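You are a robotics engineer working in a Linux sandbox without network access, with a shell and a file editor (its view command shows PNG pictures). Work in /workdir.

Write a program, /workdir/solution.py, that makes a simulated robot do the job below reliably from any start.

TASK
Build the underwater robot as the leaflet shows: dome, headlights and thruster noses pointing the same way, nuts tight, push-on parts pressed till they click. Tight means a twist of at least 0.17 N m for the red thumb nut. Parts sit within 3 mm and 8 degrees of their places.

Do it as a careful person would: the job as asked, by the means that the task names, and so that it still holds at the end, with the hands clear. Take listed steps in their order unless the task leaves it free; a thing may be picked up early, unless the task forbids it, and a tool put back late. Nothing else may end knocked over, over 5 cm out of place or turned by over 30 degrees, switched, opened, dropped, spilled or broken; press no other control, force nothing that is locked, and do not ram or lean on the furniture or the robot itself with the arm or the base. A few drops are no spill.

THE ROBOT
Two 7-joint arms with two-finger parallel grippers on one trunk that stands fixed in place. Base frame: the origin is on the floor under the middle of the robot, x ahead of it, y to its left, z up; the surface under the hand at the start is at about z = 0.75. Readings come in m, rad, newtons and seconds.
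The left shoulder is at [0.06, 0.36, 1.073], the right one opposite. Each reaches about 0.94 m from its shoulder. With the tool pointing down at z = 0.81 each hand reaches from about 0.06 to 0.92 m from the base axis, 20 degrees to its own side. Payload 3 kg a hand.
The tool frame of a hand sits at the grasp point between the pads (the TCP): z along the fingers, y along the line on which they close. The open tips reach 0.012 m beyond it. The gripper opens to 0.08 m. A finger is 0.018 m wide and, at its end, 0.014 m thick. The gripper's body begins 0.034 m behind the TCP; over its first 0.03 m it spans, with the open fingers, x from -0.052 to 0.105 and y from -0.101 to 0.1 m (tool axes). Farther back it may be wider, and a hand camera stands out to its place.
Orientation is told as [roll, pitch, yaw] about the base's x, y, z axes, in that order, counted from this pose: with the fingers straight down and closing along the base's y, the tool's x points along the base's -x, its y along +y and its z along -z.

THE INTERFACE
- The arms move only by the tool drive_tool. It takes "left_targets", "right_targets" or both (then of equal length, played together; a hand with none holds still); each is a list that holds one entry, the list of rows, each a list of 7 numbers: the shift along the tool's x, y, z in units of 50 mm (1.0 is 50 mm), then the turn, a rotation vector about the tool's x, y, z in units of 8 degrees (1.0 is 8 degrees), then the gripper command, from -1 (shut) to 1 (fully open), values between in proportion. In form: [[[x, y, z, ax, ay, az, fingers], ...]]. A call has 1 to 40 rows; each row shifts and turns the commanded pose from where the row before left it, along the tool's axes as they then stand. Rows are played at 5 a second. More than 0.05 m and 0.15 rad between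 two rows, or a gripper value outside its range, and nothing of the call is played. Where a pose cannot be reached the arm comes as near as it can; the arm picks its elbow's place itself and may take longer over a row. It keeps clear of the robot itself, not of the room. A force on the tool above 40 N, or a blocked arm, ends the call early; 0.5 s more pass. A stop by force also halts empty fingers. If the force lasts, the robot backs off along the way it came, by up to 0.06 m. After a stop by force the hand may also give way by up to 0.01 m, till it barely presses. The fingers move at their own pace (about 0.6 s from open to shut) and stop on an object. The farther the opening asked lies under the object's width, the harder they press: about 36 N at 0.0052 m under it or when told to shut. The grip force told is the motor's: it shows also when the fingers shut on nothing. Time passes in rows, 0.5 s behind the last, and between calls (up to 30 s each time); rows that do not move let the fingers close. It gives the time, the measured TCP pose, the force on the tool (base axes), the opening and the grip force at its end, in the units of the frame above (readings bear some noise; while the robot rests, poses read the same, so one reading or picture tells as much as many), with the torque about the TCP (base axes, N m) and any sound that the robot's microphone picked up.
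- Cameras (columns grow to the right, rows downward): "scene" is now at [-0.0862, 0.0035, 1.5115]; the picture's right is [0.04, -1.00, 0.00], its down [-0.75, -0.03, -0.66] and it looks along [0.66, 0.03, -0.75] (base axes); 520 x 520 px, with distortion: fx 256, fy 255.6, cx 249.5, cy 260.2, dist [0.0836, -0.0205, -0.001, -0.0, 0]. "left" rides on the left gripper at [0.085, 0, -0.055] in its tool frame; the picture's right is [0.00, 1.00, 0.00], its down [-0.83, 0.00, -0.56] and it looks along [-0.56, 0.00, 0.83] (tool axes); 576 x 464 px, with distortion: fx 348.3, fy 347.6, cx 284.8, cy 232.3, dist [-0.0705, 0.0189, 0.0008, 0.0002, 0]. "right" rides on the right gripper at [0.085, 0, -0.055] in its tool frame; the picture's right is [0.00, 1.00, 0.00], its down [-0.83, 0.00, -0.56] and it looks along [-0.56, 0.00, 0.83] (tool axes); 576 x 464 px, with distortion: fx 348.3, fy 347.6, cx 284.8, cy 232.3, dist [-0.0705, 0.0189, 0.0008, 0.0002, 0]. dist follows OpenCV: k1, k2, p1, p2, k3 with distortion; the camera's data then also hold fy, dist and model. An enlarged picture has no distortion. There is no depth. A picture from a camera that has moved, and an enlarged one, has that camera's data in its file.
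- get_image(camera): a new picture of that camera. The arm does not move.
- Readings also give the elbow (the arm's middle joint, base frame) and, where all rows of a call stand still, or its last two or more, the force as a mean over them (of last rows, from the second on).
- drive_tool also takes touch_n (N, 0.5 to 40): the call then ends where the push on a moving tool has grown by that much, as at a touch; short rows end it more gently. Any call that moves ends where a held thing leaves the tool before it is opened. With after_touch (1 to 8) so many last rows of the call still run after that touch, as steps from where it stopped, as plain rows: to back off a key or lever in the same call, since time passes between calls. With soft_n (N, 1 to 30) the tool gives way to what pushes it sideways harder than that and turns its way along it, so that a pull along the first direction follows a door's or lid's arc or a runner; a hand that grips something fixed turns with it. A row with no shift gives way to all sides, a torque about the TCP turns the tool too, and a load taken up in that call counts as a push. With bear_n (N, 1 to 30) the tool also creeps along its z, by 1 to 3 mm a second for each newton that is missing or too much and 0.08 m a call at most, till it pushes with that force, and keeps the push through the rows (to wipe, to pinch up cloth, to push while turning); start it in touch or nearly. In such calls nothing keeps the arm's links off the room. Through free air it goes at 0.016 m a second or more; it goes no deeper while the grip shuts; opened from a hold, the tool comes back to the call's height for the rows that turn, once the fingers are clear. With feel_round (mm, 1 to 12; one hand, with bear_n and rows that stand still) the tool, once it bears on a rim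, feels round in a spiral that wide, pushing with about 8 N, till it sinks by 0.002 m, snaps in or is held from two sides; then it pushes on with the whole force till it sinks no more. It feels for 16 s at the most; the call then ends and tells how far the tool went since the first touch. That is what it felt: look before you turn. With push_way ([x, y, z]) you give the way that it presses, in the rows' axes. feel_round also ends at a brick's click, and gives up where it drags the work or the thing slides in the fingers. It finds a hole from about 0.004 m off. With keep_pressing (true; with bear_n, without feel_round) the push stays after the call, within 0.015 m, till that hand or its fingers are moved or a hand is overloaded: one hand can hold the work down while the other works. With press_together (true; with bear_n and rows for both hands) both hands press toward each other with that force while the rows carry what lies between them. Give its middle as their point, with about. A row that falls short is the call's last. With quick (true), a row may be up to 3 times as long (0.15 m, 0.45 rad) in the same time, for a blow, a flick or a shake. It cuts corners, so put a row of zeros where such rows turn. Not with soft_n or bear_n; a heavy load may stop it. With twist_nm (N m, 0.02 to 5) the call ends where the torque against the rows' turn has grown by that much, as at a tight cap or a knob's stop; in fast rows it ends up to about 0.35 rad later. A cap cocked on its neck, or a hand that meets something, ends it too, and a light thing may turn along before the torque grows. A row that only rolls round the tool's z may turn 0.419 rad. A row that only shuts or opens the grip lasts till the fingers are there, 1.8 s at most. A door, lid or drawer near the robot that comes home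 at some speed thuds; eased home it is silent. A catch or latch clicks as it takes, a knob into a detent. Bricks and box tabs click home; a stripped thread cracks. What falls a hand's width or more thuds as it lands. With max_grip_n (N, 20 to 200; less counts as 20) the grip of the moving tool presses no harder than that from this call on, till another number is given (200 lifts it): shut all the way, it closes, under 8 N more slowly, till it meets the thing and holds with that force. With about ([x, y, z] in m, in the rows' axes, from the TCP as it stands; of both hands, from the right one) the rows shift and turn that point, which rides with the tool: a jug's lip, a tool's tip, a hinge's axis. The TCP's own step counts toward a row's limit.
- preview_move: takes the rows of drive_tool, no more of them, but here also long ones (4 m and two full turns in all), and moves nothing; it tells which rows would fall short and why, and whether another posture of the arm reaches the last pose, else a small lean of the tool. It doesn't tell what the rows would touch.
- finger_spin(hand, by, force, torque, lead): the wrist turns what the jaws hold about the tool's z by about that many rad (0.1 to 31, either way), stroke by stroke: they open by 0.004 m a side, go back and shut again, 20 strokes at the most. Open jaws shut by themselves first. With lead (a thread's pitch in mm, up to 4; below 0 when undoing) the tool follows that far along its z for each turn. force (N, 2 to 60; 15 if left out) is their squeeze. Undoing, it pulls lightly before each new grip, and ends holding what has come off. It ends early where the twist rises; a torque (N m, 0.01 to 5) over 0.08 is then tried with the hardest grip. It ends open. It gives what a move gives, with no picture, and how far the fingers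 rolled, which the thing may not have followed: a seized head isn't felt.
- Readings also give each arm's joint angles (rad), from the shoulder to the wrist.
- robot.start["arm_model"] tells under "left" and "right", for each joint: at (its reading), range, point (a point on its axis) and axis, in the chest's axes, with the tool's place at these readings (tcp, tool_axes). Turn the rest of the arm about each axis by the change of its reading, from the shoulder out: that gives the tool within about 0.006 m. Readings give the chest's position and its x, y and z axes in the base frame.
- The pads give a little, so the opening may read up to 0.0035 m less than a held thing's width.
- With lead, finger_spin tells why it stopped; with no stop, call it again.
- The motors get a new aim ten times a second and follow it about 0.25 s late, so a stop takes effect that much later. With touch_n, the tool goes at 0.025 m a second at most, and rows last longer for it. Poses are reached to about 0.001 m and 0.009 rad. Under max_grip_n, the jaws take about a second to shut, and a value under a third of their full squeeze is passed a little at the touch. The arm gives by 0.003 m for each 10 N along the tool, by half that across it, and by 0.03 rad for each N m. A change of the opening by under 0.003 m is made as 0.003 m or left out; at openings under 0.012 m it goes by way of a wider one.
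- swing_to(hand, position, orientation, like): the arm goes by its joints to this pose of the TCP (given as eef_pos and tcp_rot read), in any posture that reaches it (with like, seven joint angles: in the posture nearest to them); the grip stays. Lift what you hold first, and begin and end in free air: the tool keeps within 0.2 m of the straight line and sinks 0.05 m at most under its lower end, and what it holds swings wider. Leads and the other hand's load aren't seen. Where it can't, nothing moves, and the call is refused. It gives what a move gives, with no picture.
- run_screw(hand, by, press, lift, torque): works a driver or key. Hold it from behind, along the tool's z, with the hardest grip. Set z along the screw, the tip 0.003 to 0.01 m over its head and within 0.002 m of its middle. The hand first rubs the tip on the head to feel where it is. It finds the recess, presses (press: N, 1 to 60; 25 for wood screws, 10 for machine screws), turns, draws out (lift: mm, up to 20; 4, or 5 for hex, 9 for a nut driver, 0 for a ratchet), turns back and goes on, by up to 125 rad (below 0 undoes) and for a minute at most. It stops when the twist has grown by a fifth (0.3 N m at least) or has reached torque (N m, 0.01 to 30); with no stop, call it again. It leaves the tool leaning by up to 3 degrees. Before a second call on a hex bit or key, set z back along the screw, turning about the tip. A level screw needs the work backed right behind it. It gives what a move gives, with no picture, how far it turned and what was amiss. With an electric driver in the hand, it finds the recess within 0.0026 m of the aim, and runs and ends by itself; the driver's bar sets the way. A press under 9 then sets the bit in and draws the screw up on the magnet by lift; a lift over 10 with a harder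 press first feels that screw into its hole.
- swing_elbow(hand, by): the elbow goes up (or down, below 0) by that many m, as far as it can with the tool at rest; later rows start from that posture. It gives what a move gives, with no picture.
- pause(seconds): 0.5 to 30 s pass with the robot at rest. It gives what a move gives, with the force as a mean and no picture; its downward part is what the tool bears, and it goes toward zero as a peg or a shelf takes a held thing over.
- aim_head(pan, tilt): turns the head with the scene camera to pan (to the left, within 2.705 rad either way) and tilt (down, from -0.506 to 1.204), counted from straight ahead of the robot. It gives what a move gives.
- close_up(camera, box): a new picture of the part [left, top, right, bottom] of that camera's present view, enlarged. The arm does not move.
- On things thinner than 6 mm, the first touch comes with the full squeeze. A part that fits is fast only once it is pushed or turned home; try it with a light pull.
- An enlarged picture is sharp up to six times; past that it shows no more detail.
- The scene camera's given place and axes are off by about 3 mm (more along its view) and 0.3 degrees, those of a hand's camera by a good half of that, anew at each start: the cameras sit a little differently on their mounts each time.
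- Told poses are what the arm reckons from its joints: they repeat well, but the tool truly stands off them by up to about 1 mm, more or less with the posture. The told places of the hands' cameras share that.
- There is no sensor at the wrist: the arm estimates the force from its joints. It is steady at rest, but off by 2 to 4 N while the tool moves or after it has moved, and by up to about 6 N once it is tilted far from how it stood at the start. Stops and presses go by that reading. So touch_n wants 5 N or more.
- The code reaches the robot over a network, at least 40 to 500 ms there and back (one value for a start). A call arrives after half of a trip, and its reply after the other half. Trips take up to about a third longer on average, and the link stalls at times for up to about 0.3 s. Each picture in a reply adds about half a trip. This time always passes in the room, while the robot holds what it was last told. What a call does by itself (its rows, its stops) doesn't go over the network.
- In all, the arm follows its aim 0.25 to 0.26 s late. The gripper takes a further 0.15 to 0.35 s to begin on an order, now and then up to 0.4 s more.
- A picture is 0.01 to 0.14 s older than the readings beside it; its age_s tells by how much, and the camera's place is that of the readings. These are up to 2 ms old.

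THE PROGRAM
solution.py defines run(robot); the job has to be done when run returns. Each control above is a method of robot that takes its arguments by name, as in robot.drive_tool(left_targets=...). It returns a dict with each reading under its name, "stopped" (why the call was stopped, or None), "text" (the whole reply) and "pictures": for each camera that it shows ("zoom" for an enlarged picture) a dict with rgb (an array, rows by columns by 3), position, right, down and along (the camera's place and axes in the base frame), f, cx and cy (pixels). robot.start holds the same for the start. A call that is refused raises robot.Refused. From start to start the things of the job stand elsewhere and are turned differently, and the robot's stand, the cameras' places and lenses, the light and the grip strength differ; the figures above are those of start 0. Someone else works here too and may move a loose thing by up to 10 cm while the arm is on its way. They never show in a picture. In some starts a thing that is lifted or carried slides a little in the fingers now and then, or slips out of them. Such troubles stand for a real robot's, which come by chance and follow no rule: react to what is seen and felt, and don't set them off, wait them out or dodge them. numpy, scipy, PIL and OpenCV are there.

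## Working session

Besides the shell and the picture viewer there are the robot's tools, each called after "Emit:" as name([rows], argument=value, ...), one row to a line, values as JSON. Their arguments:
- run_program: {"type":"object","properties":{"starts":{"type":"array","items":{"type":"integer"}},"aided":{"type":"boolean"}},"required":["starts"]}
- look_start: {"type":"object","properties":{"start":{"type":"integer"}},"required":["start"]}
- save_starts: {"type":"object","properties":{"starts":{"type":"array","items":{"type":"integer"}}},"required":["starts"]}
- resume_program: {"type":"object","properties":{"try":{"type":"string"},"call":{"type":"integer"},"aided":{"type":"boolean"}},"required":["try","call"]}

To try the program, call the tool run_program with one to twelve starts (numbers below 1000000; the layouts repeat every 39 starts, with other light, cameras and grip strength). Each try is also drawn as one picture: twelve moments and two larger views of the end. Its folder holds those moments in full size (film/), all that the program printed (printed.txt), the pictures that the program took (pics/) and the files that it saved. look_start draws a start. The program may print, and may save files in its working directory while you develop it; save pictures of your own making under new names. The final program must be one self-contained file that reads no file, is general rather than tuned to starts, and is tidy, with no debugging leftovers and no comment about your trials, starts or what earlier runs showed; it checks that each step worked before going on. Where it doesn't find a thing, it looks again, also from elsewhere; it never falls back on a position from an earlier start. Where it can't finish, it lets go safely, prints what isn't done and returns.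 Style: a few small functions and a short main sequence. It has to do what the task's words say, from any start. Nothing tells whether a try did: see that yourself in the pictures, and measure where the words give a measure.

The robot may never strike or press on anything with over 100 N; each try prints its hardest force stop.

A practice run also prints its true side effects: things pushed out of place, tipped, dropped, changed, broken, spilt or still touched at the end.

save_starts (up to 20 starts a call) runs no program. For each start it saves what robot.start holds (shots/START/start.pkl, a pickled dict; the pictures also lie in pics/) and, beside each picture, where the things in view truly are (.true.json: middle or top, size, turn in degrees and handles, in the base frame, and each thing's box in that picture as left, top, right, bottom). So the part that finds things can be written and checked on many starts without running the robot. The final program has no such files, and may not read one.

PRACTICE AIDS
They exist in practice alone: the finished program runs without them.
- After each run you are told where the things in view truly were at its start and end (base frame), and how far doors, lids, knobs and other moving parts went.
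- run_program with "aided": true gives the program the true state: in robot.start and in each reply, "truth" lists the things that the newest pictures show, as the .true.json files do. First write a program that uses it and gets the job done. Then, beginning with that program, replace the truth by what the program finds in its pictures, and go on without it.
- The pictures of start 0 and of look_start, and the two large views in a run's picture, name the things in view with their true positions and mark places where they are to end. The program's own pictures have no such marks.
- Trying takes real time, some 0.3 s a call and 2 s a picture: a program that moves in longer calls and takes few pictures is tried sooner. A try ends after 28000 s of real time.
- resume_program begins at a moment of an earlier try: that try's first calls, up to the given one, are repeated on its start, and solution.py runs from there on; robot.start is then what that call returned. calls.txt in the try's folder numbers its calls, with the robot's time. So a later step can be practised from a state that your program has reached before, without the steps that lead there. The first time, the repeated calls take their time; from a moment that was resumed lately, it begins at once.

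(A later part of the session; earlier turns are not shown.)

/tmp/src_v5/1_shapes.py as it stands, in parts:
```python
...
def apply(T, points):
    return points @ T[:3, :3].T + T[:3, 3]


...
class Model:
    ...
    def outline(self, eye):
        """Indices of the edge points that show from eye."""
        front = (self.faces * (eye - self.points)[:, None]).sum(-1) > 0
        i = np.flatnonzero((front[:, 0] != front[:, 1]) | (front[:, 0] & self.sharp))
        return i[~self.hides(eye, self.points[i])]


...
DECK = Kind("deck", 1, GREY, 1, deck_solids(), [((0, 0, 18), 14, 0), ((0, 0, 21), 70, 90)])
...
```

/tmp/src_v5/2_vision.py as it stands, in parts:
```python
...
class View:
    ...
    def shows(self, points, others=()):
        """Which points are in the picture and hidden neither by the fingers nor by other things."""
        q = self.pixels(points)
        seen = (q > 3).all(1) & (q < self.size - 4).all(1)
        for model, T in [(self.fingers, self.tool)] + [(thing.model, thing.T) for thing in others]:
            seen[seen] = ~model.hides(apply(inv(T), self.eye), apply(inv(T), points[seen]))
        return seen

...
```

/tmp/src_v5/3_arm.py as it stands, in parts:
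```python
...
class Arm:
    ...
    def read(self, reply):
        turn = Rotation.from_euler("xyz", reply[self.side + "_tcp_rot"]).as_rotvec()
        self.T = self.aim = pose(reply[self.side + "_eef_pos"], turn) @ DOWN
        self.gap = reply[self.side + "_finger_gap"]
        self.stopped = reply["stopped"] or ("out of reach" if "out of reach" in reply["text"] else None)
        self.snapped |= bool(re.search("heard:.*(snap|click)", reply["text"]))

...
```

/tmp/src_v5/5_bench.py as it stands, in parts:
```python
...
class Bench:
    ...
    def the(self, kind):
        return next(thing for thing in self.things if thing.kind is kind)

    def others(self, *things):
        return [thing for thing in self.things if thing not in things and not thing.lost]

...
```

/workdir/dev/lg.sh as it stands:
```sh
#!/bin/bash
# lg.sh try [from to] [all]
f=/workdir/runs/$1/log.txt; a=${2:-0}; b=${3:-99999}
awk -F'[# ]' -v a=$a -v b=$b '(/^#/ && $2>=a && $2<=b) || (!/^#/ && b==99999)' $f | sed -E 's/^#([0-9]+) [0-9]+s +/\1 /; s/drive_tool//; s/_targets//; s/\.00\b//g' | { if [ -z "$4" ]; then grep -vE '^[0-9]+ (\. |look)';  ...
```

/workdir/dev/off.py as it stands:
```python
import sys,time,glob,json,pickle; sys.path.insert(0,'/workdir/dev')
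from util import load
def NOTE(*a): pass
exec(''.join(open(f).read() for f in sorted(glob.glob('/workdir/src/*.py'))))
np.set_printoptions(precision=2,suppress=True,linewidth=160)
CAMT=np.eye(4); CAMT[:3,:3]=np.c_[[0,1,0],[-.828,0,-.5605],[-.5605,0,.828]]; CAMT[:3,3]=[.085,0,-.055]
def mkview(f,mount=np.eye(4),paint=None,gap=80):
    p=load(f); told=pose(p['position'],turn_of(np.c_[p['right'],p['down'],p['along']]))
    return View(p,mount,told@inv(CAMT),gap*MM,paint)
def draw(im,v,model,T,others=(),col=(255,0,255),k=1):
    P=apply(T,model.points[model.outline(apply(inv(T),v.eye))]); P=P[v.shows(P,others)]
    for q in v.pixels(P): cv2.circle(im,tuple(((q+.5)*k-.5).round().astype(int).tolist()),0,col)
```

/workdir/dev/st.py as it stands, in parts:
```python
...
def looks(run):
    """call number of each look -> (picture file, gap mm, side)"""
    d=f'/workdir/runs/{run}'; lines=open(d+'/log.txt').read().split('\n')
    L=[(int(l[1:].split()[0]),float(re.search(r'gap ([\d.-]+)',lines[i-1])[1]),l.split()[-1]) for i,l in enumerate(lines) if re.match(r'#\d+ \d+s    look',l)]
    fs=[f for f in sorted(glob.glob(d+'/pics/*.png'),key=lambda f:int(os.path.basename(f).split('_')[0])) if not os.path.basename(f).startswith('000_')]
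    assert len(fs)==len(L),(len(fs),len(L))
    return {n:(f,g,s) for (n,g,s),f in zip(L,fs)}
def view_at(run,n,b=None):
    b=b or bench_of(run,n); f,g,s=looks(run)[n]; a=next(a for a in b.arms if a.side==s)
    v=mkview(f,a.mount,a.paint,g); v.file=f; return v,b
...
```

```bash
cd /workdir; cat src/3_arm.py src/4_plan.py
```

```text
# ---------------------------------------------------------------- the arms

OPEN, CAMERA, GAZE = 0.08, np.array([0.085, 0, -0.055]), np.array([-0.56, 0, 0.828])


def raised(T, by):
    return flat(z=by) @ T


def backed(T, by):
    """The tool's pose T, drawn back along the fingers."""
    return T @ flat(z=-by)


def looking_down(x, y, height, heading):
    """The tool's pose that has its camera look straight down on (x, y)."""
    return flat(x, y, TABLE + height, heading) @ pose(turn=(0, 0.595, 0)) @ DOWN @ pose(-CAMERA)


class Arm:
    """One arm with its gripper and camera.  T is the tool's pose as last read, aim as last commanded."""

    def __init__(self, robot, side):
        self.robot, self.side, self.sign = robot, side, 1 if side == "left" else -1
        self.shoulder = np.add(robot.start["chest position"], robot.start["arm_model"][side]["point"][0])
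        self.home = flat(0.43, 0.45 * self.sign, 1.08) @ DOWN
        self.posture = [0.1 * self.sign, -0.3, 0.1 * self.sign, 2.4, 0, 1.0, 0.2 * self.sign]
        self.mount, self.paint, self.opening, self.snapped = np.eye(4), None, OPEN, False
        self.read(robot.start)

    def read(self, reply):
        turn = Rotation.from_euler("xyz", reply[self.side + "_tcp_rot"]).as_rotvec()
        self.T = self.aim = pose(reply[self.side + "_eef_pos"], turn) @ DOWN
        self.gap = reply[self.side + "_finger_gap"]
        self.stopped = reply["stopped"] or ("out of reach" if "out of reach" in reply["text"] else None)
        self.snapped |= bool(re.search("heard:.*(snap|click)", reply["text"]))

    def call(self, control, **arguments):
        try:
            reply = getattr(self.robot, control)(**arguments)
        except self.robot.Refused as refusal:
            raise Trouble(f"{control} was refused: {refusal}")
        self.read(reply)
        return reply

    def wrist(self, T):
        """Where the forearm ends when the tool is at T."""
        flange = backed(T, 0.207)[:3, 3]
        inward = self.shoulder - flange
        return flange + 0.088 * unit(inward - (inward @ T[:3, 2]) * T[:3, 2])

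    def mid_range(self, place):
        """The heading that the hand has at this place with its wrist halfway between the stops."""
        x, y, _ = place - self.shoulder
        return np.arctan2(y, x) - self.sign * np.pi / 4

    def heading(self, T):
        """The hand's heading at T, counted without passing the wrist's stop, and its offset from mid-range."""
        middle = self.mid_range(T[:3, 3])
        offset = wrap(yaw_of(T @ DOWN) - middle)
        return middle + offset, offset

    def reaches(self, T, slack=1.5 * MM):
        return norm(self.wrist(T) - self.shoulder) < 0.7194 - slack and abs(self.heading(T)[1]) < 2.7

    def line(self, A, B, pace=1.0):
        """Poses from A to B, one for each row."""
        ends = []
        for T in (A, B):
            heading = self.heading(T)[0]
            ends.append(np.r_[T[:3, 3], turn_of(T @ DOWN @ flat(yaw=-heading)), heading])
        way = ends[1] - ends[0]
        rows = max(norm(way[:3]) / 0.045, (norm(way[3:6]) + abs(way[6])) / 0.135, 1e-6) / pace
        return [pose(p[:3], p[3:6]) @ flat(yaw=p[6]) @ DOWN for p in np.linspace(*ends, int(np.ceil(rows)) + 1)[1:]]

    def drive(self, poses, **options):
        """Plays one row for each pose; tells whether the last was reached without a stop."""
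        steps = [inv(A) @ B for A, B in zip([self.aim] + poses, poses)]
        rows = [np.r_[S[:3, 3] / 0.05, turn_of(S) / np.radians(8), 2 * self.opening / OPEN - 1].tolist() for S in steps]
        for i in range(0, len(rows), 40):
            self.call("drive_tool", **{self.side + "_targets": [rows[i:i + 40]]}, **options)
            if self.stopped:
                return False
        self.aim = poses[-1]
        return True

    def move(self, *goals, pace=1.0, **options):
        return self.drive([T for A, B in zip((self.aim,) + goals, goals) for T in self.line(A, B, pace)], **options)

    def unwind(self):
        """Goes home by the joints, to the posture that the arm had at the start."""
        self.call("swing_to", hand=self.side, position=self.home[:3, 3].tolist(), orientation=[0, 0, 0], like=self.posture)

    def grip(self, opening):
        self.opening = min(opening, OPEN)
        self.drive([self.aim])

    def press(self, force, **options):
        """Pushes straight down, then eases off again."""
        self.drive([self.aim] * 5, bear_n=force, push_way=(-self.T[2, :3]).tolist(), **options)
        self.drive([raised(self.aim, 6 * MM)], touch_n=5)
        self.aim = self.T

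    def settle(self):
        """Lets the arm come to rest, and learns how far it stays from its aim (half of it, if that is little)."""
        aim = self.aim
        self.call("pause", seconds=0.6)
        miss, share = inv(aim) @ self.T, 0.5 if apart(aim, self.T) < 1.5 * MM else 1
        self.aim = aim @ pose(miss[:3, 3] * share, turn_of(miss) * share)

    def look(self):
        self.settle()
        picture = self.robot.get_image(camera=self.side)["pictures"][self.side]
        view = View(picture, self.mount, self.T, self.gap, self.paint)
        self.paint = view.paint
        return view


# ---------------------------------------------------------------- planning

HOVER = 0.05
Grasp = namedtuple("Grasp", "T width cost")
Move = namedtuple("Move", "cost arm grasp target")


@lru_cache
def hand_boxes(opening):
    """The hand as boxes in the tool's frame: their lowest and highest corners, and their front corners."""
    w = opening / MM / 2
    boxes = [(-21, 21, -102, 102, -34), (-33, 33, -102, 102, -50), (-52, 0, -17, 17, -44), (70, 105, -14, 14, -47),
             (0, 105, -16, 16, -60), (-55, 55, -55, 55, -105)]
    for inner, outer, front in [(w, w + 15, 12), (w, w + 21, -7), (w, w + 27, -14)]:
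        boxes += [(-10, 10, inner, outer, front), (-10, 10, -outer, -inner, front)]
    x0, x1, y0, y1, front = np.array(boxes).T * MM
    corners = np.vstack([np.c_[x, y, front] for x in (x0, x1) for y in (y0, y1)])
    return np.c_[x0, y0, front * 0 - 0.25], np.c_[x1, y1, front], corners


def hand_corners(T, opening):
    return apply(T, hand_boxes(opening)[2])


def clears_table(T, opening):
    return -T[2, 2] > 0.53 and hand_corners(T, opening)[:, 2].min() > TABLE + 2 * MM


def clearance(T, opening, points):
    """The least distance of the points from the hand at T, or on its way there along the fingers."""
    low, high, _ = hand_boxes(opening)
    points = apply(inv(T), points)
    points = points[(abs(points[:, :2]) < 0.125).all(1) & (points[:, 2] < 0.03)][:, None]
    return norm(np.maximum(0, np.maximum(low - points, points - high)), axis=-1).min(initial=0.02)


@lru_cache
def grasps_of(kind, fallen=False):
    """The hand's poses round a part, in the part's frame.  A slanted hand may use a corner of its pads."""
    grasps = []
    for rank, (point, width, heading, *rolls) in enumerate(kind.grips + kind.low_grips * fallen):
        headings = range(0, 360, 15) if heading is None else (heading, heading + 180)
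        tilts = range(-180, 180, 6) if fallen else range(-49, 50, 7)
        for roll, yaw, tilt in np.radians(list(product(rolls or [0], headings, tilts))):
            T = pose(np.array(point) * MM, (roll, 0, 0)) @ flat(yaw=yaw) @ pose(turn=(0, tilt, 0))
            for shift, depth in [(0, 7)] + [(-6, 9.5), (6, 9.5)] * int(fallen or lean_of(T) > 0.55):
                grasps.append(Grasp(T @ flat(shift * MM, 0, depth * MM) @ DOWN, width * MM, 0.3 * rank + abs(shift) / 3))
    return [grasp for grasp in grasps if clearance(grasp.T, grasp.width + 8 * MM, kind.model.cloud) > 1.5 * MM]


def cloud_of(things):
    return np.vstack([thing.cloud for thing in things] + [np.zeros((1, 3))])


def hand_cost(arm, T, opening, points, need):
    """How awkward it is for the hand to be at T among the points; infinite with under `need` to spare."""
    if not (clears_table(T, opening) and all(map(arm.reaches, (T, backed(T, HOVER), raised(T, HOVER))))):
        return np.inf
    corners, wrist = hand_corners(T, opening), arm.wrist(T)
    behind = corners[:, 0] - max(0.885, T[0, 3] + 0.045) - 0.3 * (corners[:, 2] - TABLE)
    under = points[norm(points[:, :2] - wrist[:2], axis=1) < 0.15, 2].max(initial=TABLE)
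    room = clearance(T, opening, points) if behind.max() < 0 and wrist[2] - under > 0.07 else 0
    if room < need:
        return np.inf
    return max(0, 12 * MM / room - 1) + 0.1 * arm.heading(T)[1] ** 2 + 2.5 * lean_of(T @ DOWN)


def ways_to_take(bench, thing, others, upright=False, spare=8 * MM):
    """The grasps with which the thing can be picked up, as moves without a target, best first.

    After failed tries the order is stirred, so that other grasps get their turn.
    """
    points, ways = cloud_of(others), []
    points = points[norm(points - thing.middle, axis=1) < 0.4]
    for arm, grasp in product(bench.arms, grasps_of(thing.kind, thing.fallen)):
        if not upright or grasp.T[2, 2] < -0.9999:
            cost = hand_cost(arm, thing.T @ grasp.T, grasp.width + spare, points, spare / 4)
            ways.append(Move(cost + grasp.cost + bench.failures * bench.dice.random(), arm, grasp, None))
    return sorted((way for way in ways if way.cost < np.inf), key=lambda way: way.cost)


def best_move(ways, targets, points):
    """Of these ways to take a thing, the best that can also put it at one of the targets, or None."""
    best, known = Move(np.inf, None, None, None), {}
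    points = points[norm(points - targets[0][:3, 3], axis=1) < 0.4]
    for way, target in product(ways, targets):
        if way.cost >= best.cost:
            break
        T = target @ way.grasp.T
        key = way.arm, way.grasp.width, (T * 2000).round().astype(int).tobytes()
        if key not in known:
            known[key] = hand_cost(way.arm, T, way.grasp.width + 4 * MM, points, 1 * MM)
        if way.cost + known[key] < best.cost:
            best = way._replace(cost=way.cost + known[key], target=target)
    return best if best.arm else None


def gap_to_frame(points, sites):
    """How far the points lie from the outline of the frame at the nearest of these sites, seen from above."""
    beyond = [abs(apply(inv(site), points)[..., :2]) - [0.11, 0.068] for site in sites]
    return norm(np.maximum(0, beyond), axis=-1).min(0)


def frame_way(bench, site):
    """Poses of the frame on its way to the site."""
    return [pose((bench.the(FRAME).T - site)[:3, 3] * share) @ site for share in (0, 0.3, 0.6)]


def rests(thing, ways):
    """Ways to set a thing down, centred on the origin: upright, or as much nearer to that as these grasps may get it."""
    lean, toppled_about = lean_of(thing.T), unit(np.cross(thing.T[2, :3], [0, 0, 1]))
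    axes = np.unique(np.round([side * way.grasp.T[:3, 1] for way in ways for side in (1, -1)] + [toppled_about], 3), axis=0)
    leaning = [pose(turn=axis * angle) for angle in np.arange(0.15, lean - 0.5, 0.15) for axis in axes if abs(axis[2]) < 0.1]
    for T in [np.eye(4)] + leaning + [thing.T] * int(lean > 0.5):
        yield pose(-np.r_[apply(T, thing.model.centre)[:2], apply(T, thing.model.cloud)[:, 2].min()]) @ T


def table_merit(bench, thing, avoid):
    """For each cell of the table, how good it is to put the thing there; far below zero where it must not be."""
    cells, others = CELLS.reshape(-1, 3), bench.others(thing)
    edge, room = inland(cells, bench.outline), KDTree(cloud_of(others)[:, :2]).query(cells[:, :2])[0]
    site = gap_to_frame(cells, bench.kept_free + [bench.the(FRAME).T])
    toppled = lean_of(thing.T) > 0.5
    merit = 6 * np.minimum(room, 0.15 if toppled else 0.03) + 3 * np.minimum(site, 0.06) + 2 * np.minimum(edge, 0.07)
    merit -= 6 * toppled * np.maximum(0, bench.stretch(cells) - 0.66)
    merit[(edge < (0.05 if toppled else 0.015)) | (room < 0.012) | (site < 0.035)] = -100
    for point in avoid:
        merit[norm(cells[:, :2] - point[:2], axis=1) < 0.15] = -100
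    for far in (other.middle for other in others if bench.stretch(other.middle) > 0.8 and other in bench.loose()):
        shoulder = min((arm.shoulder for arm in bench.arms), key=lambda shoulder: norm(shoulder - far))
        merit -= 0.2 * (norm((cells - far - 0.12 * unit(shoulder - far))[:, :2], axis=1) < 0.17)
    return merit.reshape(CELLS.shape[:2]).astype(np.float32)


def free_places(bench, thing, rest, merit):
    """Poses on the table where the thing, lying as `rest`, is out of the way and within reach, best first."""
    places, spots = [], CELLS[::3, ::3]
    wanted = bench.dice.uniform(0, 2 * np.pi) if lean_of(rest) > 0.5 else yaw_of(thing.T)
    for yaw in wanted + np.radians(range(0, 360, 30)):
        T, footprint = flat(yaw=yaw) @ rest, np.zeros((61, 61), np.uint8)
        cv2.fillConvexPoly(footprint, cv2.convexHull((30.5 + apply(T, thing.model.cloud)[:, :2] / CELL).astype(np.int32)), 1)
        cost = norm(spots - thing.middle, axis=2) + 0.02 * abs(wrap(yaw - wanted)) - cv2.erode(merit, footprint)[::3, ::3]
        good = (cost < 10) & (bench.stretch(spots) < 0.77)
        places += [(c, spot, T) for c, spot in zip(cost[good], spots[good])]
    places.sort(key=lambda place: place[0])
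    return [flat(*spot) @ T for _, spot, T in places[:60] + places[60::len(places) // 200 + 1]]


def move_to_free_place(bench, thing, ways, avoid=(), onward=()):
    """One of these ways to take a thing, with a free place to set it down, or None.

    If `onward` ways are given, one of them has to be able to take it on from there.
    """
    others, merit = bench.others(thing), table_merit(bench, thing, avoid)
    points = cloud_of(others)
    for rest in rests(thing, ways):
        fit = [way for way in ways if clears_table(raised(rest, TABLE) @ way.grasp.T, way.grasp.width + 4 * MM)][:200]
        for place in free_places(bench, thing, rest, merit) if fit else ():
            costs = (hand_cost(way.arm, place @ way.grasp.T, way.grasp.width + 8 * MM, points, 4 * MM) for way in onward[:40])
            move = (not onward or any(cost < np.inf for cost in costs)) and best_move(fit, [place], points)
            if move:
                return move
    return None


def hindrance(bench, thing, spared):
    """A loose part that keeps the hands from the thing, and the places that must stay free for them."""
    loose, options = [other for other in bench.loose() if other is not thing and other not in spared], []
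    for way in ways_to_take(bench, thing, bench.others(thing, *loose))[:100]:
        T = thing.T @ way.grasp.T
        hindering = [other for other in loose if hand_cost(way.arm, T, way.grasp.width + 8 * MM, other.cloud, 2 * MM) == np.inf]
        if hindering:
            options.append((len(hindering), hindering[0], [T[:3, 3], way.arm.wrist(T)]))
    if not options:
        raise Trouble(f"there is no way to move the {thing.kind.name}")
    return min(options, key=lambda option: option[0])[1:]
```

```bash
cd /workdir; cat src/5_bench.py; cat dev/wrap.py dev/st.py dev/build.py; W=150 dev/lg.sh 028_start81 820 910
```

```text
# ---------------------------------------------------------------- knowing the bench

class Bench:
    """The two arms and what is known of the table and the parts."""

    def __init__(self, robot):
        self.arms = [Arm(robot, "right"), Arm(robot, "left")]
        self.things = [Thing(kind) for kind in KINDS for _ in range(kind.count)]
        self.outline, self.kept_free, self.failures, self.dice = None, [], 0, np.random.default_rng(0)

    def the(self, kind):
        return next(thing for thing in self.things if thing.kind is kind)

    def others(self, *things):
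        return [thing for thing in self.things if thing not in things and not thing.lost]

    def loose(self, kind=None):
        return [thing for thing in self.others(self.the(FRAME)) if thing.base is None and kind in (None, thing.kind)]

    def fallen(self):
        return [thing for thing in self.loose() if thing.fallen]

    def fitted(self):
        return [thing for thing in self.things if isinstance(thing.base, Thing)]

    def missing(self):
        return [thing for thing in self.things if thing.lost]

    def held(self, arm):
        return next((thing for thing in self.things if thing.base is arm), None)

    def nearest_hand(self, thing):
        return min(self.arms, key=lambda arm: apart(arm.T, thing.T))

    def stretch(self, points, arms=None):
        """How far the nearer arm has to reach out to each point."""
        return np.min([norm(points[..., :2] - arm.shoulder[:2], axis=-1) for arm in arms or self.arms], 0)


def park(bench, arm):
    if apart(arm.T, arm.home) > 0.02:
        fly(bench, arm, arm.home)
        arm.unwind()


def travel(bench, arm, goal):
    """Takes the hand to the goal, with the other arm out of the way."""
    park(bench, bench.arms[arm is bench.arms[0]])
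    fly(bench, arm, goal)


def safe_height(arm, T, load, points):
    """How high the tool has to be, passing T, for its load, the hand and the wrist to clear the points."""
    hand = hand_corners(T, max(arm.gap, arm.opening))
    moving = np.vstack([hand, apply(T, load), arm.wrist(T) - [0, 0, 0.1]]) - T[:3, 3]
    sweep, distance = norm(moving[:, :2], axis=1) + 0.04, norm(points[:, :2] - T[:2, 3], axis=1)
    return 0.015 + max(points[distance < r + 0.02, 2].max(initial=TABLE + 0.04) - moving[sweep > r, 2].min()
                       for r in np.arange(0, sweep.max(), 0.02))


def fly(bench, arm, goal):
    """Goes up, across and down to the goal, clear of everything; a load is carried slowly and low."""
    held = bench.held(arm)
    points, pace = cloud_of(bench.others(held)), 0.5 if held else 1
    load = apply(held.seat, held.model.cloud[::5]) if held else np.zeros((1, 3))
    way = [arm.aim] + arm.line(arm.aim, goal, pace)
    needed, ahead = [safe_height(arm, T, load, points) for T in way], 1 if held else len(way)
    heights = [min(max(needed[:i + ahead + 1]), max(needed[max(0, i - ahead):])) for i in range(len(way))]
    way = [raised(T, max(0, height - T[2, 3])) for T, height in zip(way, heights)]
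    if not arm.move(way[0], *way, way[-1], goal, pace=pace):
        raise Trouble(f"the {arm.side} arm was stopped on its way: {arm.stopped}")


def overview(bench, x, shift):
    """Four pictures of the table from above, which also tell how the cameras sit on the hands."""
    views = []
    for arm, ys in zip(bench.arms, [(-0.02, -0.24), (0.17, 0.38)]):
        for y in ys:
            arm.opening = OPEN
            travel(bench, arm, looking_down(x, y + shift, 0.42, np.pi))
            views.append(arm.look())
        arm.mount = fit_mount(views[-2:])
    return views


def look_round(bench, kind, spot):
    """Close pictures of a spot from three sides, as far as the nearer arm gets round it."""
    arm, others = min(bench.arms, key=lambda arm: norm(arm.shoulder - spot)), bench.others()
    points, poses, views = cloud_of(others), [], []
    for far, roll, pitch, heading in product((0.16, 0.24), (-0.5, 0, 0.5), (-0.2, 0, 0.3, 0.6), np.arange(0, 6.2, np.pi / 8)):
        T = flat(*spot, heading) @ pose(turn=(roll, pitch, 0)) @ DOWN @ pose(-CAMERA - (far + 1.5 * kind.model.radius) * GAZE)
        hidden = any(thing.model.hides(apply(inv(thing.T) @ T, CAMERA), apply(inv(thing.T), spot[None]))[0]
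                     for thing in others if norm(thing.middle - spot) > 0.01)
        cost = hand_cost(arm, T, OPEN, points, 15 * MM)
        poses += [(0.05 * cost + 2 * far + hidden, T)] * int(cost < np.inf)
    for side in circle(0.6, 3) if poses else ():
        arm.opening = OPEN
        travel(bench, arm, min(poses, key=lambda p: p[0] + norm(p[1][:2, :3] @ GAZE - side))[1])
        views.append(arm.look())
    if not views:
        raise Trouble(f"there is no way to look at the {kind.name}")
    return views


def check_frame(bench, views):
    """Finds the frame, with all that is on it, if it is not where it is thought to be."""
    frame, on_it = bench.the(FRAME), bench.fitted()
    solids = [(colour, apply(inv(frame.T) @ thing.T, rings), edges) for thing in on_it for colour, rings, edges in thing.model.solids]
    whole = Kind("frame", 1, GREY if bench.the(DECK) in on_it else DARK, 1, frame.model.solids + solids, [])
    others = bench.others(frame, *on_it)
    if frame.lost or max(measure([view], whole, frame.T, others).score for view in views) < 0.55:
        T = detect(views, whole, others)
        frame.seat, frame.lost = frame.seat if T is None else T, T is None


def find_upright(bench, views, kind):
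    """The pose of a part that stands in the overview; which way a thruster points is seen from close by."""
    T = detect(views, kind, bench.others())
    if T is None or kind is not THRUSTER:
        return T
    views = look_round(bench, kind, apply(T, kind.model.centre))
    fits = [measure(views, kind, either, bench.others()) for either in turned(T, 2)]
    NOTE('nose', np.array([fit[:2] for fit in fits]))
    return max(fits, key=lambda fit: fit.score).T


def find_anyhow(bench, views, thing):
    """The pose of a lost part that may have fallen, from close looks at the likeliest spots."""
    kind, others = thing.kind, bench.others()
    for spot in likely_spots(views, kind, others, bench.outline, thing.middle, 0.2):
        close = look_round(bench, kind, spot)
        T = identify(close, kind, next(likely_spots(close, kind, others, bench.outline, spot, 0.06), spot), others)
        if T is not None:
            return T
    return None


def find(bench, views, thing):
    T = find_upright(bench, views, thing.kind) if thing.seat is None or thing.kind is DECK else None
    if T is None and thing.seat is not None:
        T = find_anyhow(bench, views, thing)
    if T is not None:
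        thing.T, thing.lost = T, False


def survey(bench):
    """Looks over the table, from other places if need be, till every part is known."""
    for x, shift in [(0.74, 0), (0.66, 0.08), (0.8, -0.08)]:
        views = overview(bench, x, shift + 0.01 * bench.failures)
        bench.outline = table_outline(views) if bench.outline is None else bench.outline
        check_frame(bench, views)
        for view in views:
            check_loose(bench, view)
        for thing in bench.missing() if not bench.the(FRAME).lost else ():
            find(bench, views, thing)
        if not bench.missing():
            return
    raise Trouble("not found: " + ", ".join(thing.kind.name for thing in bench.missing()))


def check_loose(bench, view, wanted=None):
    """Measures the wanted part and the loose ones that the view shows well; forgets those that are gone."""
    for thing in bench.loose() + [wanted] * (wanted is bench.the(FRAME)):
        others = bench.others(thing)
        clear = unit(view.eye - thing.middle)[2] > 0.6 and view.shows(thing.cloud[::7], others).mean() > 0.85
        if thing is wanted or clear and not thing.fallen:
            fit = measure([view], thing.kind, thing.T, others, least=0.2)
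            if fit.score > 0.45 or thing is wanted and fit.edges > 0.7:
                thing.T = fit.T
            elif thing is wanted or fit.score < 0.15 and fit.edges < 0.6:
                thing.forget()
    if wanted and bench.missing():
        raise Trouble(f"a {bench.missing()[0].kind.name} is not where it was")




# ================================================================ DEV WRAPPER
import pickle as _pk, base64 as _b64, time as _time, traceback as _tb, json as _json
_log = open('log.txt', 'w'); _N = [0, 0.0]; _truth = {}
def _fmt(a):
    if isinstance(a, (float, np.floating)): return f'{a:.2f}'
    if isinstance(a, np.ndarray): return '[' + ' '.join(f'{v:.2f}' for v in a.ravel()) + ']'
    return str(a)
def NOTE(*a):
    _log.write(f'#{_N[0]} {_N[1]:.0f}s ' + ' '.join(map(_fmt, a)) + '\n'); _log.flush()
_call = Arm.call
_KEYS = ('clock', 'left_', 'right_', 'chest', 'head pan')
def _call2(self, control, **kw):
    _N[0] += 1
    r = _call(self, control, **kw); _N[1] = r['clock']
    extra = ' | '.join(l for l in r['text'].split('\n') if l and not l.startswith(_KEYS + ('stopped',)) and 'joints allow' not in l)
    o = {k: (len(v[0]) if k.endswith('targets') else v) for k, v in kw.items()}
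    NOTE('   .', control, o, self.T[:3, 3] / MM, np.degrees(np.array(r[self.side + '_tcp_rot'])), 'gap', self.gap / MM, 'F', np.array(r[self.side + '_contact_force']), 'Tz', float(r[self.side + '_torque'][2]) * 100, 'q', np.array(r[self.side + '_joint angles']), 'STOP ' + str(self.stopped).split(';')[0][11:] if self.stopped else '', extra if control != 'get_image' else '')
    if 'truth' in r and r['truth']: _truth['now'] = r['truth']
    return r
Arm.call = _call2
def _state(bench):
    idx = lambda b: None if b is None else (b.side if isinstance(b, Arm) else bench.things.index(b))
    d = {k: v for k, v in vars(bench).items() if k not in ('arms', 'things')}
    d['things'] = [(KINDS.index(t.kind), t.seat, idx(t.base), t.lost) for t in bench.things]
    d['arms'] = [(a.mount, a.opening, a.shoulder, a.paint) for a in bench.arms]
    return d
def _restore(bench, d):
    for k, v in d.items():
        if k not in ('arms', 'things'): setattr(bench, k, v)
    bench.things = [Thing(KINDS[k], T) for k, T, *_ in d['things']]
    for t, (_, _, b, lost) in zip(bench.things, d['things']):
        t.lost = lost
        t.base = None if b is None else next(a for a in bench.arms if a.side == b) if isinstance(b, str) else bench.things[b]
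    for a, v in zip(bench.arms, d['arms']): a.mount, a.opening, a.shoulder, a.paint = v
_states = {}; _B = [None]; _looks = {}
def _save(tag):
    _states[_N[0]] = (tag, _state(_B[0])); _pk.dump(_states, open('states.pkl', 'wb'))
_look = Arm.look
def _look2(self):
    v = _look(self); _N[0] += 1; NOTE('   look', self.side); _save('look ' + self.side); return v
Arm.look = _look2
def _traced(name, show=None):
    f = globals()[name]
    def g(*a, **k):
        d = [x.kind.name + ('@' + _fmt(x.T[:3, 3] / MM) + _fmt(np.degrees(yaw_of(x.T))) + (f' lean {np.degrees(lean_of(x.T)):.0f}' if x.fallen else '') if isinstance(x, Thing) else _fmt(x.T[:2, 3] / MM)) if isinstance(x, Seat) or isinstance(x, Thing) and x.seat is not None else
             f'{x.arm.side} cost {x.cost:.1f} tilt {np.degrees(lean_of(x.grasp.T @ DOWN)):.0f} w {x.grasp.width / MM:.0f} to {_fmt(x.target[:3, 3] / MM)} lean {np.degrees(lean_of(x.target)):.0f}' if isinstance(x, Move) else '' for x in a]
        if name in ('install', 'prepare'): _save(name)
        NOTE('>', name, *[x for x in d if x]); return f(*a, **k)
    globals()[name] = g
for _n in TRACED: _traced(_n)
_fit = fit_edges
def fit_edges(view, model, T, others=(), doubt=STANDING, *a, **k):
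    R = _fit(view, model, T, others, doubt, *a, **k)
    if 1e-5 < doubt[2] < 5 * MM:
        D = inv(T) @ R[0]
        NOTE('   fit', next(kk.name for kk in KINDS if kk.model is model), 'moved', D[:3, 3] / MM, np.degrees(turn_of(D)), 'share', R[1].mean())
    return R
_measure = measure; _chk = check_loose
def check_loose(bench, view, wanted=None):
    global measure
    def m(view, kind, T, others, *a, **k):
        F = _measure(view, kind, T, others, *a, **k); s, e, R = F
        if s < 0.6 or apart(T, R) > 3 * MM or wanted and kind is wanted.kind: NOTE('   seen', kind.name, R[:3, 3] / MM, 'moved', (R - T)[:3, 3] / MM, np.degrees(wrap(yaw_of(R) - yaw_of(T))), 'score', s, e)
        return F
    measure = m
    try: return _chk(bench, view, wanted)
    finally: measure = _measure
_Bench = Bench.__init__
def _init(self, robot):
    _Bench(self, robot); _B[0] = self
    if RESUME: _restore(self, _pk.loads(_b64.b64decode(RESUME[1]))); _N[0] = RESUME[0]
Bench.__init__ = _init
_run = run
def run(robot):
    t0 = _time.process_time()
    if RESUME and 'arm_model' not in robot.start:
        robot.start['arm_model'] = {s: {'point': [[0.06, y, 0]]} for s, y in (('left', .36), ('right', -.36))}
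    try: (EXPERIMENT if 'EXPERIMENT' in globals() else _run)(robot)
    except Exception: NOTE(_tb.format_exc()); print(_tb.format_exc()[-150:])
    _save('end'); NOTE('cpu', _time.process_time() - t0)
exec(open('/workdir/dev/off.py').read())
class FakeArm(Arm):
    def __init__(s, side):
        s.side, s.sign = side, 1 if side=='left' else -1
        s.home = flat(0.43, 0.45 * s.sign, 1.08) @ DOWN; s.T=s.aim=s.home; s.gap=0.08
def bench_of(run, n=None):
    st=pickle.load(open(f'/workdir/runs/{run}/states.pkl','rb')); d=st[max(st) if n is None else n][1]
    b=Bench.__new__(Bench); b.arms=[FakeArm('right'),FakeArm('left')]
    b.last_seen,b.kept_free,b.failures,b.dice={},[],0,np.random.default_rng(0)
    for k,v in d.items():
        if k not in('arms','things'): setattr(b,k,v)
    b.things=[Thing(KINDS[k],T) for k,T,*_ in d['things']]
    for t,(_,_,bb,*l) in zip(b.things,d['things']):
        t.lost=bool(l and l[0])
        t.base=None if bb is None else next(a for a in b.arms if a.side==bb) if isinstance(bb,str) else b.things[bb]
    for a,v in zip(b.arms,d['arms']): a.mount,a.opening,a.shoulder,a.paint=v
    if b.outline is not None and b.outline.ndim==3: b.outline=ConvexHull(b.outline[:,0]).equations
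    return b
def plan_view(b,out,extra=()):
    im=np.full((560,1100,3),230,np.uint8); px=lambda P:np.c_[550-P[:,1]*1000,560-(P[:,0]-0.48)*1000].astype(int)
    C=CELLS.reshape(-1,3)
    for q in px(C[abs(inland(C,b.outline))<.0025]): cv2.circle(im,tuple(q.tolist()),1,(0,0,0))
    cols={DARK:(40,40,40),GREY:(120,120,120),BLUE:(200,80,0),YELLOW:(0,200,220),GREEN:(0,150,0),RED:(0,0,220),ORANGE:(0,130,255)}
    for t in b.others():
        for q in px(t.cloud): cv2.circle(im,tuple(q.tolist()),0,cols[t.kind.colour])
    for site in b.kept_free[:1]: cv2.polylines(im,[px(apply(site,np.c_[rect(.22,.136),np.zeros(4)])).astype(np.int32)],True,(255,0,255))
    for a in b.arms:
        for r in (.8,.89): cv2.circle(im,tuple(px(a.shoulder[None])[0].tolist()),int(r*1000),(200,200,150))
    cv2.imwrite(out,im)
import os,re
def looks(run):
    """call number of each look -> (picture file, gap mm, side)"""
    d=f'/workdir/runs/{run}'; lines=open(d+'/log.txt').read().split('\n')
    L=[(int(l[1:].split()[0]),float(re.search(r'gap ([\d.-]+)',lines[i-1])[1]),l.split()[-1]) for i,l in enumerate(lines) if re.match(r'#\d+ \d+s    look',l)]
    fs=[f for f in sorted(glob.glob(d+'/pics/*.png'),key=lambda f:int(os.path.basename(f).split('_')[0])) if not os.path.basename(f).startswith('000_')]
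    assert len(fs)==len(L),(len(fs),len(L))
    return {n:(f,g,s) for (n,g,s),f in zip(L,fs)}
def view_at(run,n,b=None):
    b=b or bench_of(run,n); f,g,s=looks(run)[n]; a=next(a for a in b.arms if a.side==s)
    v=mkview(f,a.mount,a.paint,g); v.file=f; return v,b
PAL=np.array([(255,0,255),(200,220,240),(130,130,130),(0,0,0),(200,80,0),(0,160,0),(0,220,240),(0,130,255),(0,0,220),(255,255,255),(0,90,200)],np.uint8)
"""build.py [final] [try call] [exp=file] [skip=n]"""
import sys,glob,pickle,base64,re
a=sys.argv[1:]
src=''.join(open(f).read() for f in sorted(glob.glob('/workdir/src/*.py')))
if a==['final']:
    src=''.join(l for l in src.splitlines(True) if not l.strip().startswith('NOTE('))
    open('/workdir/solution.py','w').write(src); sys.exit()
opt=dict(x.split('=') for x in a if '=' in x); a=[x for x in a if '=' not in x]
res='None'
if a:
    st=pickle.load(open(f'/workdir/runs/{a[0]}/states.pkl','rb')); n=int(a[1]); print(st[n][0])
    res=repr((n,base64.b64encode(pickle.dumps(st[n][1])).decode()))
tr=[n for n in 'tighten take put_down move_aside bring_frame install prepare overview look_round insert'.split() if f'def {n}(' in src]
src+=f'\nRESUME={res}\nTRACED={tr}\n'
if 'skip' in opt: src+=f'LEAFLET=LEAFLET[{opt["skip"]}:]\n'
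src+=open('/workdir/dev/wrap.py').read()
if 'exp' in opt: src+=open(opt['exp']).read()
open('/workdir/solution.py','w').write(src)
821 fit float moved [0.28 -1.96 -0.17] [0 0 -0.59] share 0.73
821 fit float moved [-2.42 -1.93 -1.85] [-0 0.74 0.20] share 0.85
827 seen float [638.26 239.80 750] moved [-1.74 -0.20 -0] -1.41 score 0.91 0.83
827 > overview
835 mount [-1.04 0.67 1.89 -0.36 0.21 2.53] 0.90
843 mount [-0.86 -0.50 0.82 0.34 0.10 1.39] 1
843 > install float[-80 -44]
843 > take float@[640.96 239.18 750]179.95 left cost 6.9 tilt 0 w 46 to [608.19 98.92 829.93] lean 0
847 seen float [638.95 238.43 750] moved [-2.01 -0.75 -0] -0.69 score 0.89 0.91
850 > insert float@[638.95 238.43 750]179.25 deck@[652.27 18.97 825.93]-89.94
853 fit deck moved [1.50 1.36 0.05] [0 0 -1.28] share 0.53
853 fit deck moved [0.71 -3 -0.13] [0 0 -4.50] share 0.34
853 fit float moved [2.09 0.19 -0.07] [0 -0 -0.28] share 0.97
853 fit float moved [2.11 -0.04 -0.81] [-0.65 -0 -0.18] share 0.99
856 fit deck moved [1.62 0.05 -0.05] [0 0 -1.95] share 0.40
856 fit deck moved [2.25 0.54 -0.03] [0 0 -2.85] share 0.50
856 fit float moved [0.57 0.03 -0.14] [0 0 0.80] share 0.97
856 fit float moved [0.50 -0.42 -0.66] [-0.63 -0.01 0.33] share 1
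859 fit deck moved [-0.34 0.97 0.08] [0 0 -0.91] share 0.54
859 fit deck moved [-1.03 -2.46 -0.25] [0 0 -4.13] share 0.40
859 fit float moved [-0.15 0.14 -0.13] [0 0 0.55] share 0.97
859 fit float moved [-0.26 -0.17 -0.63] [-0.52 0 -0.04] share 0.98
863 insert float off [-0.22 0.65 12.64]
865 pressed 20 [-0.80 0.39 12.54] False
867 pressed 25 [-6.11 0.25 15.05] False
869 pressed 30 [-4.32 1.19 12.24] False
869 TROUBLE the float does not click in
870 > put_down float@[612.23 100.10 846.06]86.19 left cost 0.6 tilt 0 w 45 to [640 240 750] lean 0
873 fit float moved [-0.09 0.34 -0.14] [0 -0 -0.14] share 0.95
873 fit float moved [-0.11 0.67 -0.09] [0.20 -0 -0.29] share 0.89
879 seen float [639.37 239.28 750] moved [-0.63 -0.72 -0] -1.16 score 0.92 0.88
879 > overview
887 mount [-1 0.60 1.34 -0.28 1.07 3.52] 0.99
895 mount [-1.17 -0.76 0.84 0.40 -0.17 1.73] 0.91
895 > install float[-80 -44]
895 > take float@[642.05 238.56 750]85.37 left cost 7.2 tilt 0 w 46 to [618.24 99.01 830.02] lean 0
898 seen float [638.81 239.10 750] moved [-3.23 0.54 -0] -0.03 score 0.88 0.82
901 > insert float@[638.81 239.10 750]85.34 deck@[655.12 15.49 826.02]-94.99
902 TROUBLE the left arm was stopped on its way: stopped in row 17 (left hand): the force on the tool passed its limit at 40 N (the readings are from 
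908 cpu 234.84
```

```bash
cd /workdir; cat > /tmp/a1.py <<'E'
exec(open('/workdir/dev/st.py').read())
run='028_start81'
L=looks(run); print([n for n in L if 540<n<700])
ims=[]
for n in (613,648,853,859):
    v,b=view_at(run,n)
    deck=b.the(DECK)
    im=cv2.imread(v.file)
    im=draw(im,v,deck.model,deck.T,b.others(deck),(0,255,0),1) 
    ims.append(im)
    i=deck.model.outline(apply(inv(deck.T),v.eye)); print(n,v.shows(apply(deck.T,deck.model.points[i]),b.others(deck)).sum())
cv2.imwrite('/tmp/o.png',np.vstack([np.hstack(ims[:2]),np.hstack(ims[2:])]))
E
grep -n "def draw" -A12 dev/off.py; python3 /tmp/a1.py
```

```text
10:def draw(im,v,model,T,others=(),col=(255,0,255),k=1):
11-    P=apply(T,model.points[model.outline(apply(inv(T),v.eye))]); P=P[v.shows(P,others)]
12-    for q in v.pixels(P): cv2.circle(im,tuple(((q+.5)*k-.5).round().astype(int).tolist()),0,col)
[544, 551, 554, 565, 571, 574, 585, 591, 606, 613, 617, 623, 628, 631, 636, 639, 642, 648, 652, 658, 663, 666, 671, 674, 677, 683, 687, 693, 698]
613 194
648 194
853 195
859 198Traceback (most recent call last):
  File "/tmp/a1.py", line 12, in <module>
    cv2.imwrite('/tmp/o.png',np.vstack([np.hstack(ims[:2]),np.hstack(ims[2:])]))
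    ~~~~~~~~~~~^^^^^^^^^^^^^^^^^^^^^^^^^^^^^^^^^^^^^^^^^^^^^^^^^^^^^^^^^^^^^^^^^
cv2.error: OpenCV(4.12.0) :-1: error: (-5:Bad argument) in function 'imwrite'
> Overload resolution failed:
>  - img data type = object is not supported
>  - Expected Ptr<cv::UMat> for argument 'img'
```

```bash
cd /workdir; sed -i 's/    im=draw(im/    draw(im/' /tmp/a1.py; python3 /tmp/a1.py
```

```text
[544, 551, 554, 565, 571, 574, 585, 591, 606, 613, 617, 623, 628, 631, 636, 639, 642, 648, 652, 658, 663, 666, 671, 674, 677, 683, 687, 693, 698]
613 194
648 194
853 195
859 198
```

View /tmp/o.png

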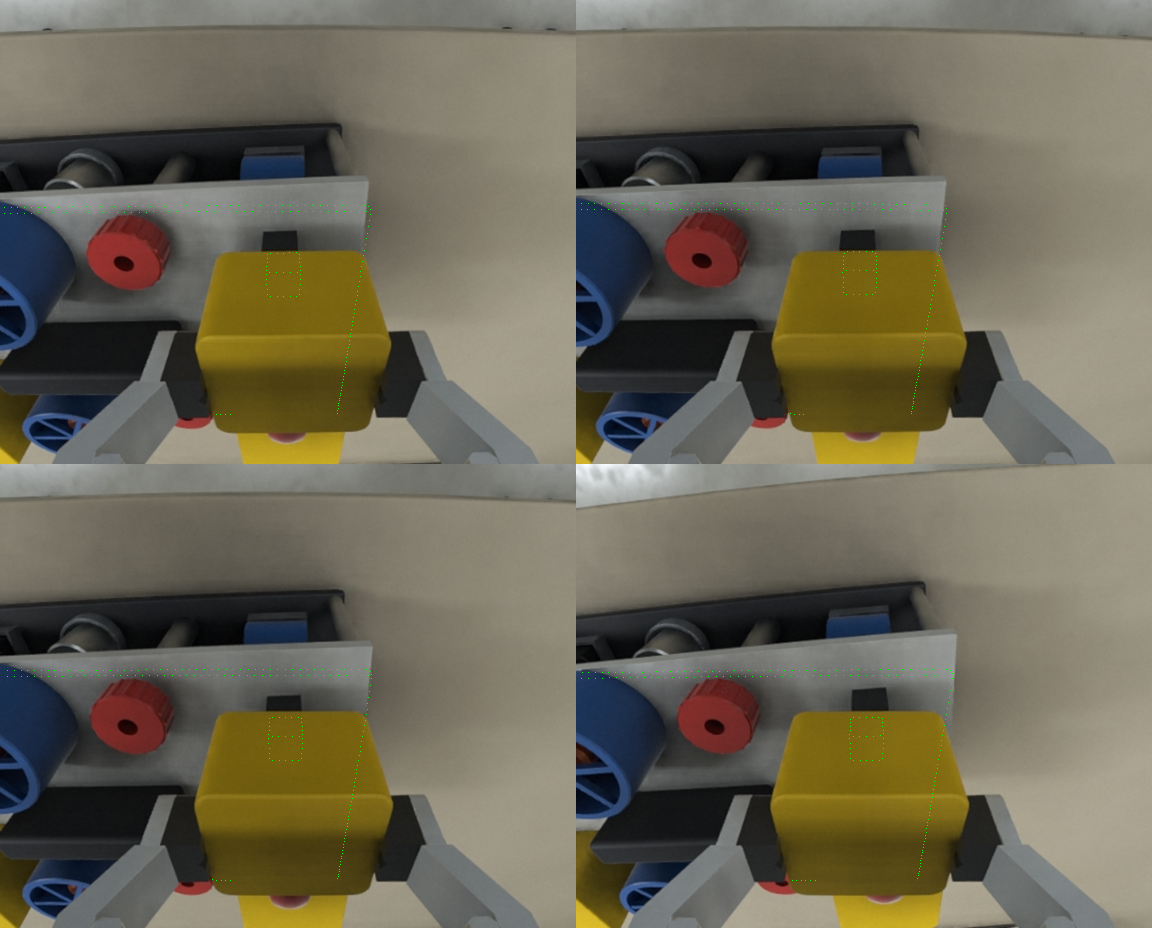

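```bash
cd /workdir; W=330 dev/lg.sh 028_start81 586 603 all | cut -c1-330; cat dev/off.py
```

```text
586 .  {'left': 2} [775.50 372.30 815.10] [0.11 -0.11 29.39] gap 54.40 F [-0.90 0.90 -1] Tz 13 q [0.13 0.85 -0.18 1.48 0.18 0.83 0.40]  
587 .  {'left': 1, 'touch_n': 8} [776.20 372.60 779.40] [0.11 -0.11 29.39] gap 54.40 F [-0.90 0.40 -0.20] Tz 15 q [0.12 0.92 -0.17 1.45 0.19 0.79 0.39]  
588 .  {'left': 1} [776.10 372.50 779.60] [0.11 -0.11 29.39] gap 45.20 F [-1.10 0.30 -0.10] Tz 16 q [0.12 0.92 -0.17 1.45 0.19 0.79 0.39]  
588 > insert float@[775.96 372.22 750]29.49 deck@[652.27 18.97 825.93]-89.94
589 .  {'left': 25} [696.10 98.20 879.60] [0.40 -0.11 0.23] gap 45.20 F [-1.60 0.20 0] Tz 11 q [0.45 0.65 -0.07 1.64 0.05 0.86 0.37]  
591 fit deck moved [0.87 -1.76 -0.07] [-0 -0 0.14] share 0.95
591 fit deck moved [0.87 -1.78 -0.06] [-0 -0 0.12] share 0.94
591 fit float moved [-0.05 1.46 -0.03] [0 0 -0.50] share 0.79
591 fit float moved [0.78 1.48 0.49] [-0 -2.99 -0.38] share 0.92
592 .  {'left': 4} [697.30 98.30 873.10] [0.23 2.81 0.11] gap 45.20 F [-2.80 0.10 -1.70] Tz 13 q [0.44 0.68 -0.06 1.58 0.07 0.92 0.35]  
594 .  {'left': 11, 'touch_n': 8} [697.20 97.40 871.90] [0.11 2.81 0.11] gap 45.20 F [-2.10 -0.40 -1.30] Tz 16 q [0.44 0.68 -0.06 1.59 0.07 0.92 0.35] STOP row 5 (left hand): the force on the tool changed by as much as was asked 
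594 insert float off [0.04 -0.30 12.88]
595 .  {'left': 5, 'bear_n': 20, 'push_way': [-0.04898039418715918, -0.001997598148628916, 0.998797742582004]} [695.90 97.20 862.50] [0 2.69 0] gap 45.20 F [-3.80 -2 2.80] Tz 8 q [0.43 0.70 -0.06 1.59 0.07 0.90 0.35]  
596 .  {'left': 1, 'touch_n': 5} [696.10 97.50 864.10] [0 2.69 0] gap 45.20 F [-2.10 -0.10 -1.50] Tz 9 q [0.43 0.69 -0.06 1.59 0.07 0.90 0.35] STOP row 1 (left hand): the force on the tool changed by as much as was asked 
596 pressed 20 [-1 -0.26 5.07] False
597 .  {'left': 5, 'bear_n': 25, 'push_way': [-0.04698269807777455, -0.0, 0.9988957033050712], 'feel_round': 3} [687.20 99.80 861.90] [-0.11 1.32 1.09] gap 45.20 F [6.80 -6.90 3.70] Tz 23 q [0.44 0.66 -0.06 1.67 0.06 0.84 0.37]  the left tool went since the first touch: [-0.0091, 0.0028, -0.0002]
598 .  {'left': 1, 'touch_n': 5} [686.20 100.10 862.90] [0.34 1.60 1.09] gap 45.20 F [-2.10 -1.80 -0.40] Tz 14 q [0.45 0.66 -0.06 1.66 0.06 0.85 0.38] STOP row 1 (left hand): the force on the tool changed by as much as was asked 
598 pressed 25 [-10.37 2.51 3.87] False
599 .  {'left': 5, 'bear_n': 30, 'push_way': [-0.02799634147675038, -0.005997612167835814, 0.9995900327195152]} [686.50 100.30 860.70] [0.11 1.38 1.09] gap 45.20 F [-12.90 4.10 29.30] Tz 16 q [0.44 0.66 -0.06 1.66 0.06 0.84 0.37]  heard: snap
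600 .  {'left': 1, 'touch_n': 5} [686.20 100.30 860.70] [0.11 0.92 1.03] gap 45.20 F [-4 -0.30 2.70] Tz 16 q [0.45 0.66 -0.06 1.67 0.06 0.83 0.38] STOP row 1 (left hand): the force on the tool changed by as much as was asked 
600 pressed 30 [-10.02 2.60 1.66] True
601 .  {'left': 1} [686.20 100.40 860.70] [0.11 1.09 0.97] gap 50.40 F [-1 -1.20 0.20] Tz 12 q [0.44 0.66 -0.06 1.67 0.06 0.83 0.37]  
602 .  {'left': 3} [687.10 100.80 865.80] [0.11 2.12 0.97] gap 50.40 F [-1.20 -0.40 -2.60] Tz 6 q [0.44 0.66 -0.06 1.65 0.06 0.87 0.37]  
603 .  {'left': 1} [688.40 100.70 895.40] [0.11 2.23 0.97] gap 50.40 F [-0.70 0.30 -4.20] Tz 12 q [0.44 0.61 -0.06 1.64 0.06 0.92 0.37]  
603 > install float[-80 -44]
603 > take float@[789.27 265.49 750]39.01 left cost 3.3 tilt 0 w 46 to [608.19 98.92 829.93] lean 0
import sys,time,glob,json,pickle; sys.path.insert(0,'/workdir/dev')
from util import load
def NOTE(*a): pass
exec(''.join(open(f).read() for f in sorted(glob.glob('/workdir/src/*.py'))))
np.set_printoptions(precision=2,suppress=True,linewidth=160)
CAMT=np.eye(4); CAMT[:3,:3]=np.c_[[0,1,0],[-.828,0,-.5605],[-.5605,0,.828]]; CAMT[:3,3]=[.085,0,-.055]
def mkview(f,mount=np.eye(4),paint=None,gap=80):
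    p=load(f); told=pose(p['position'],turn_of(np.c_[p['right'],p['down'],p['along']]))
    return View(p,mount,told@inv(CAMT),gap*MM,paint)
def draw(im,v,model,T,others=(),col=(255,0,255),k=1):
    P=apply(T,model.points[model.outline(apply(inv(T),v.eye))]); P=P[v.shows(P,others)]
    for q in v.pixels(P): cv2.circle(im,tuple(((q+.5)*k-.5).round().astype(int).tolist()),0,col)
```

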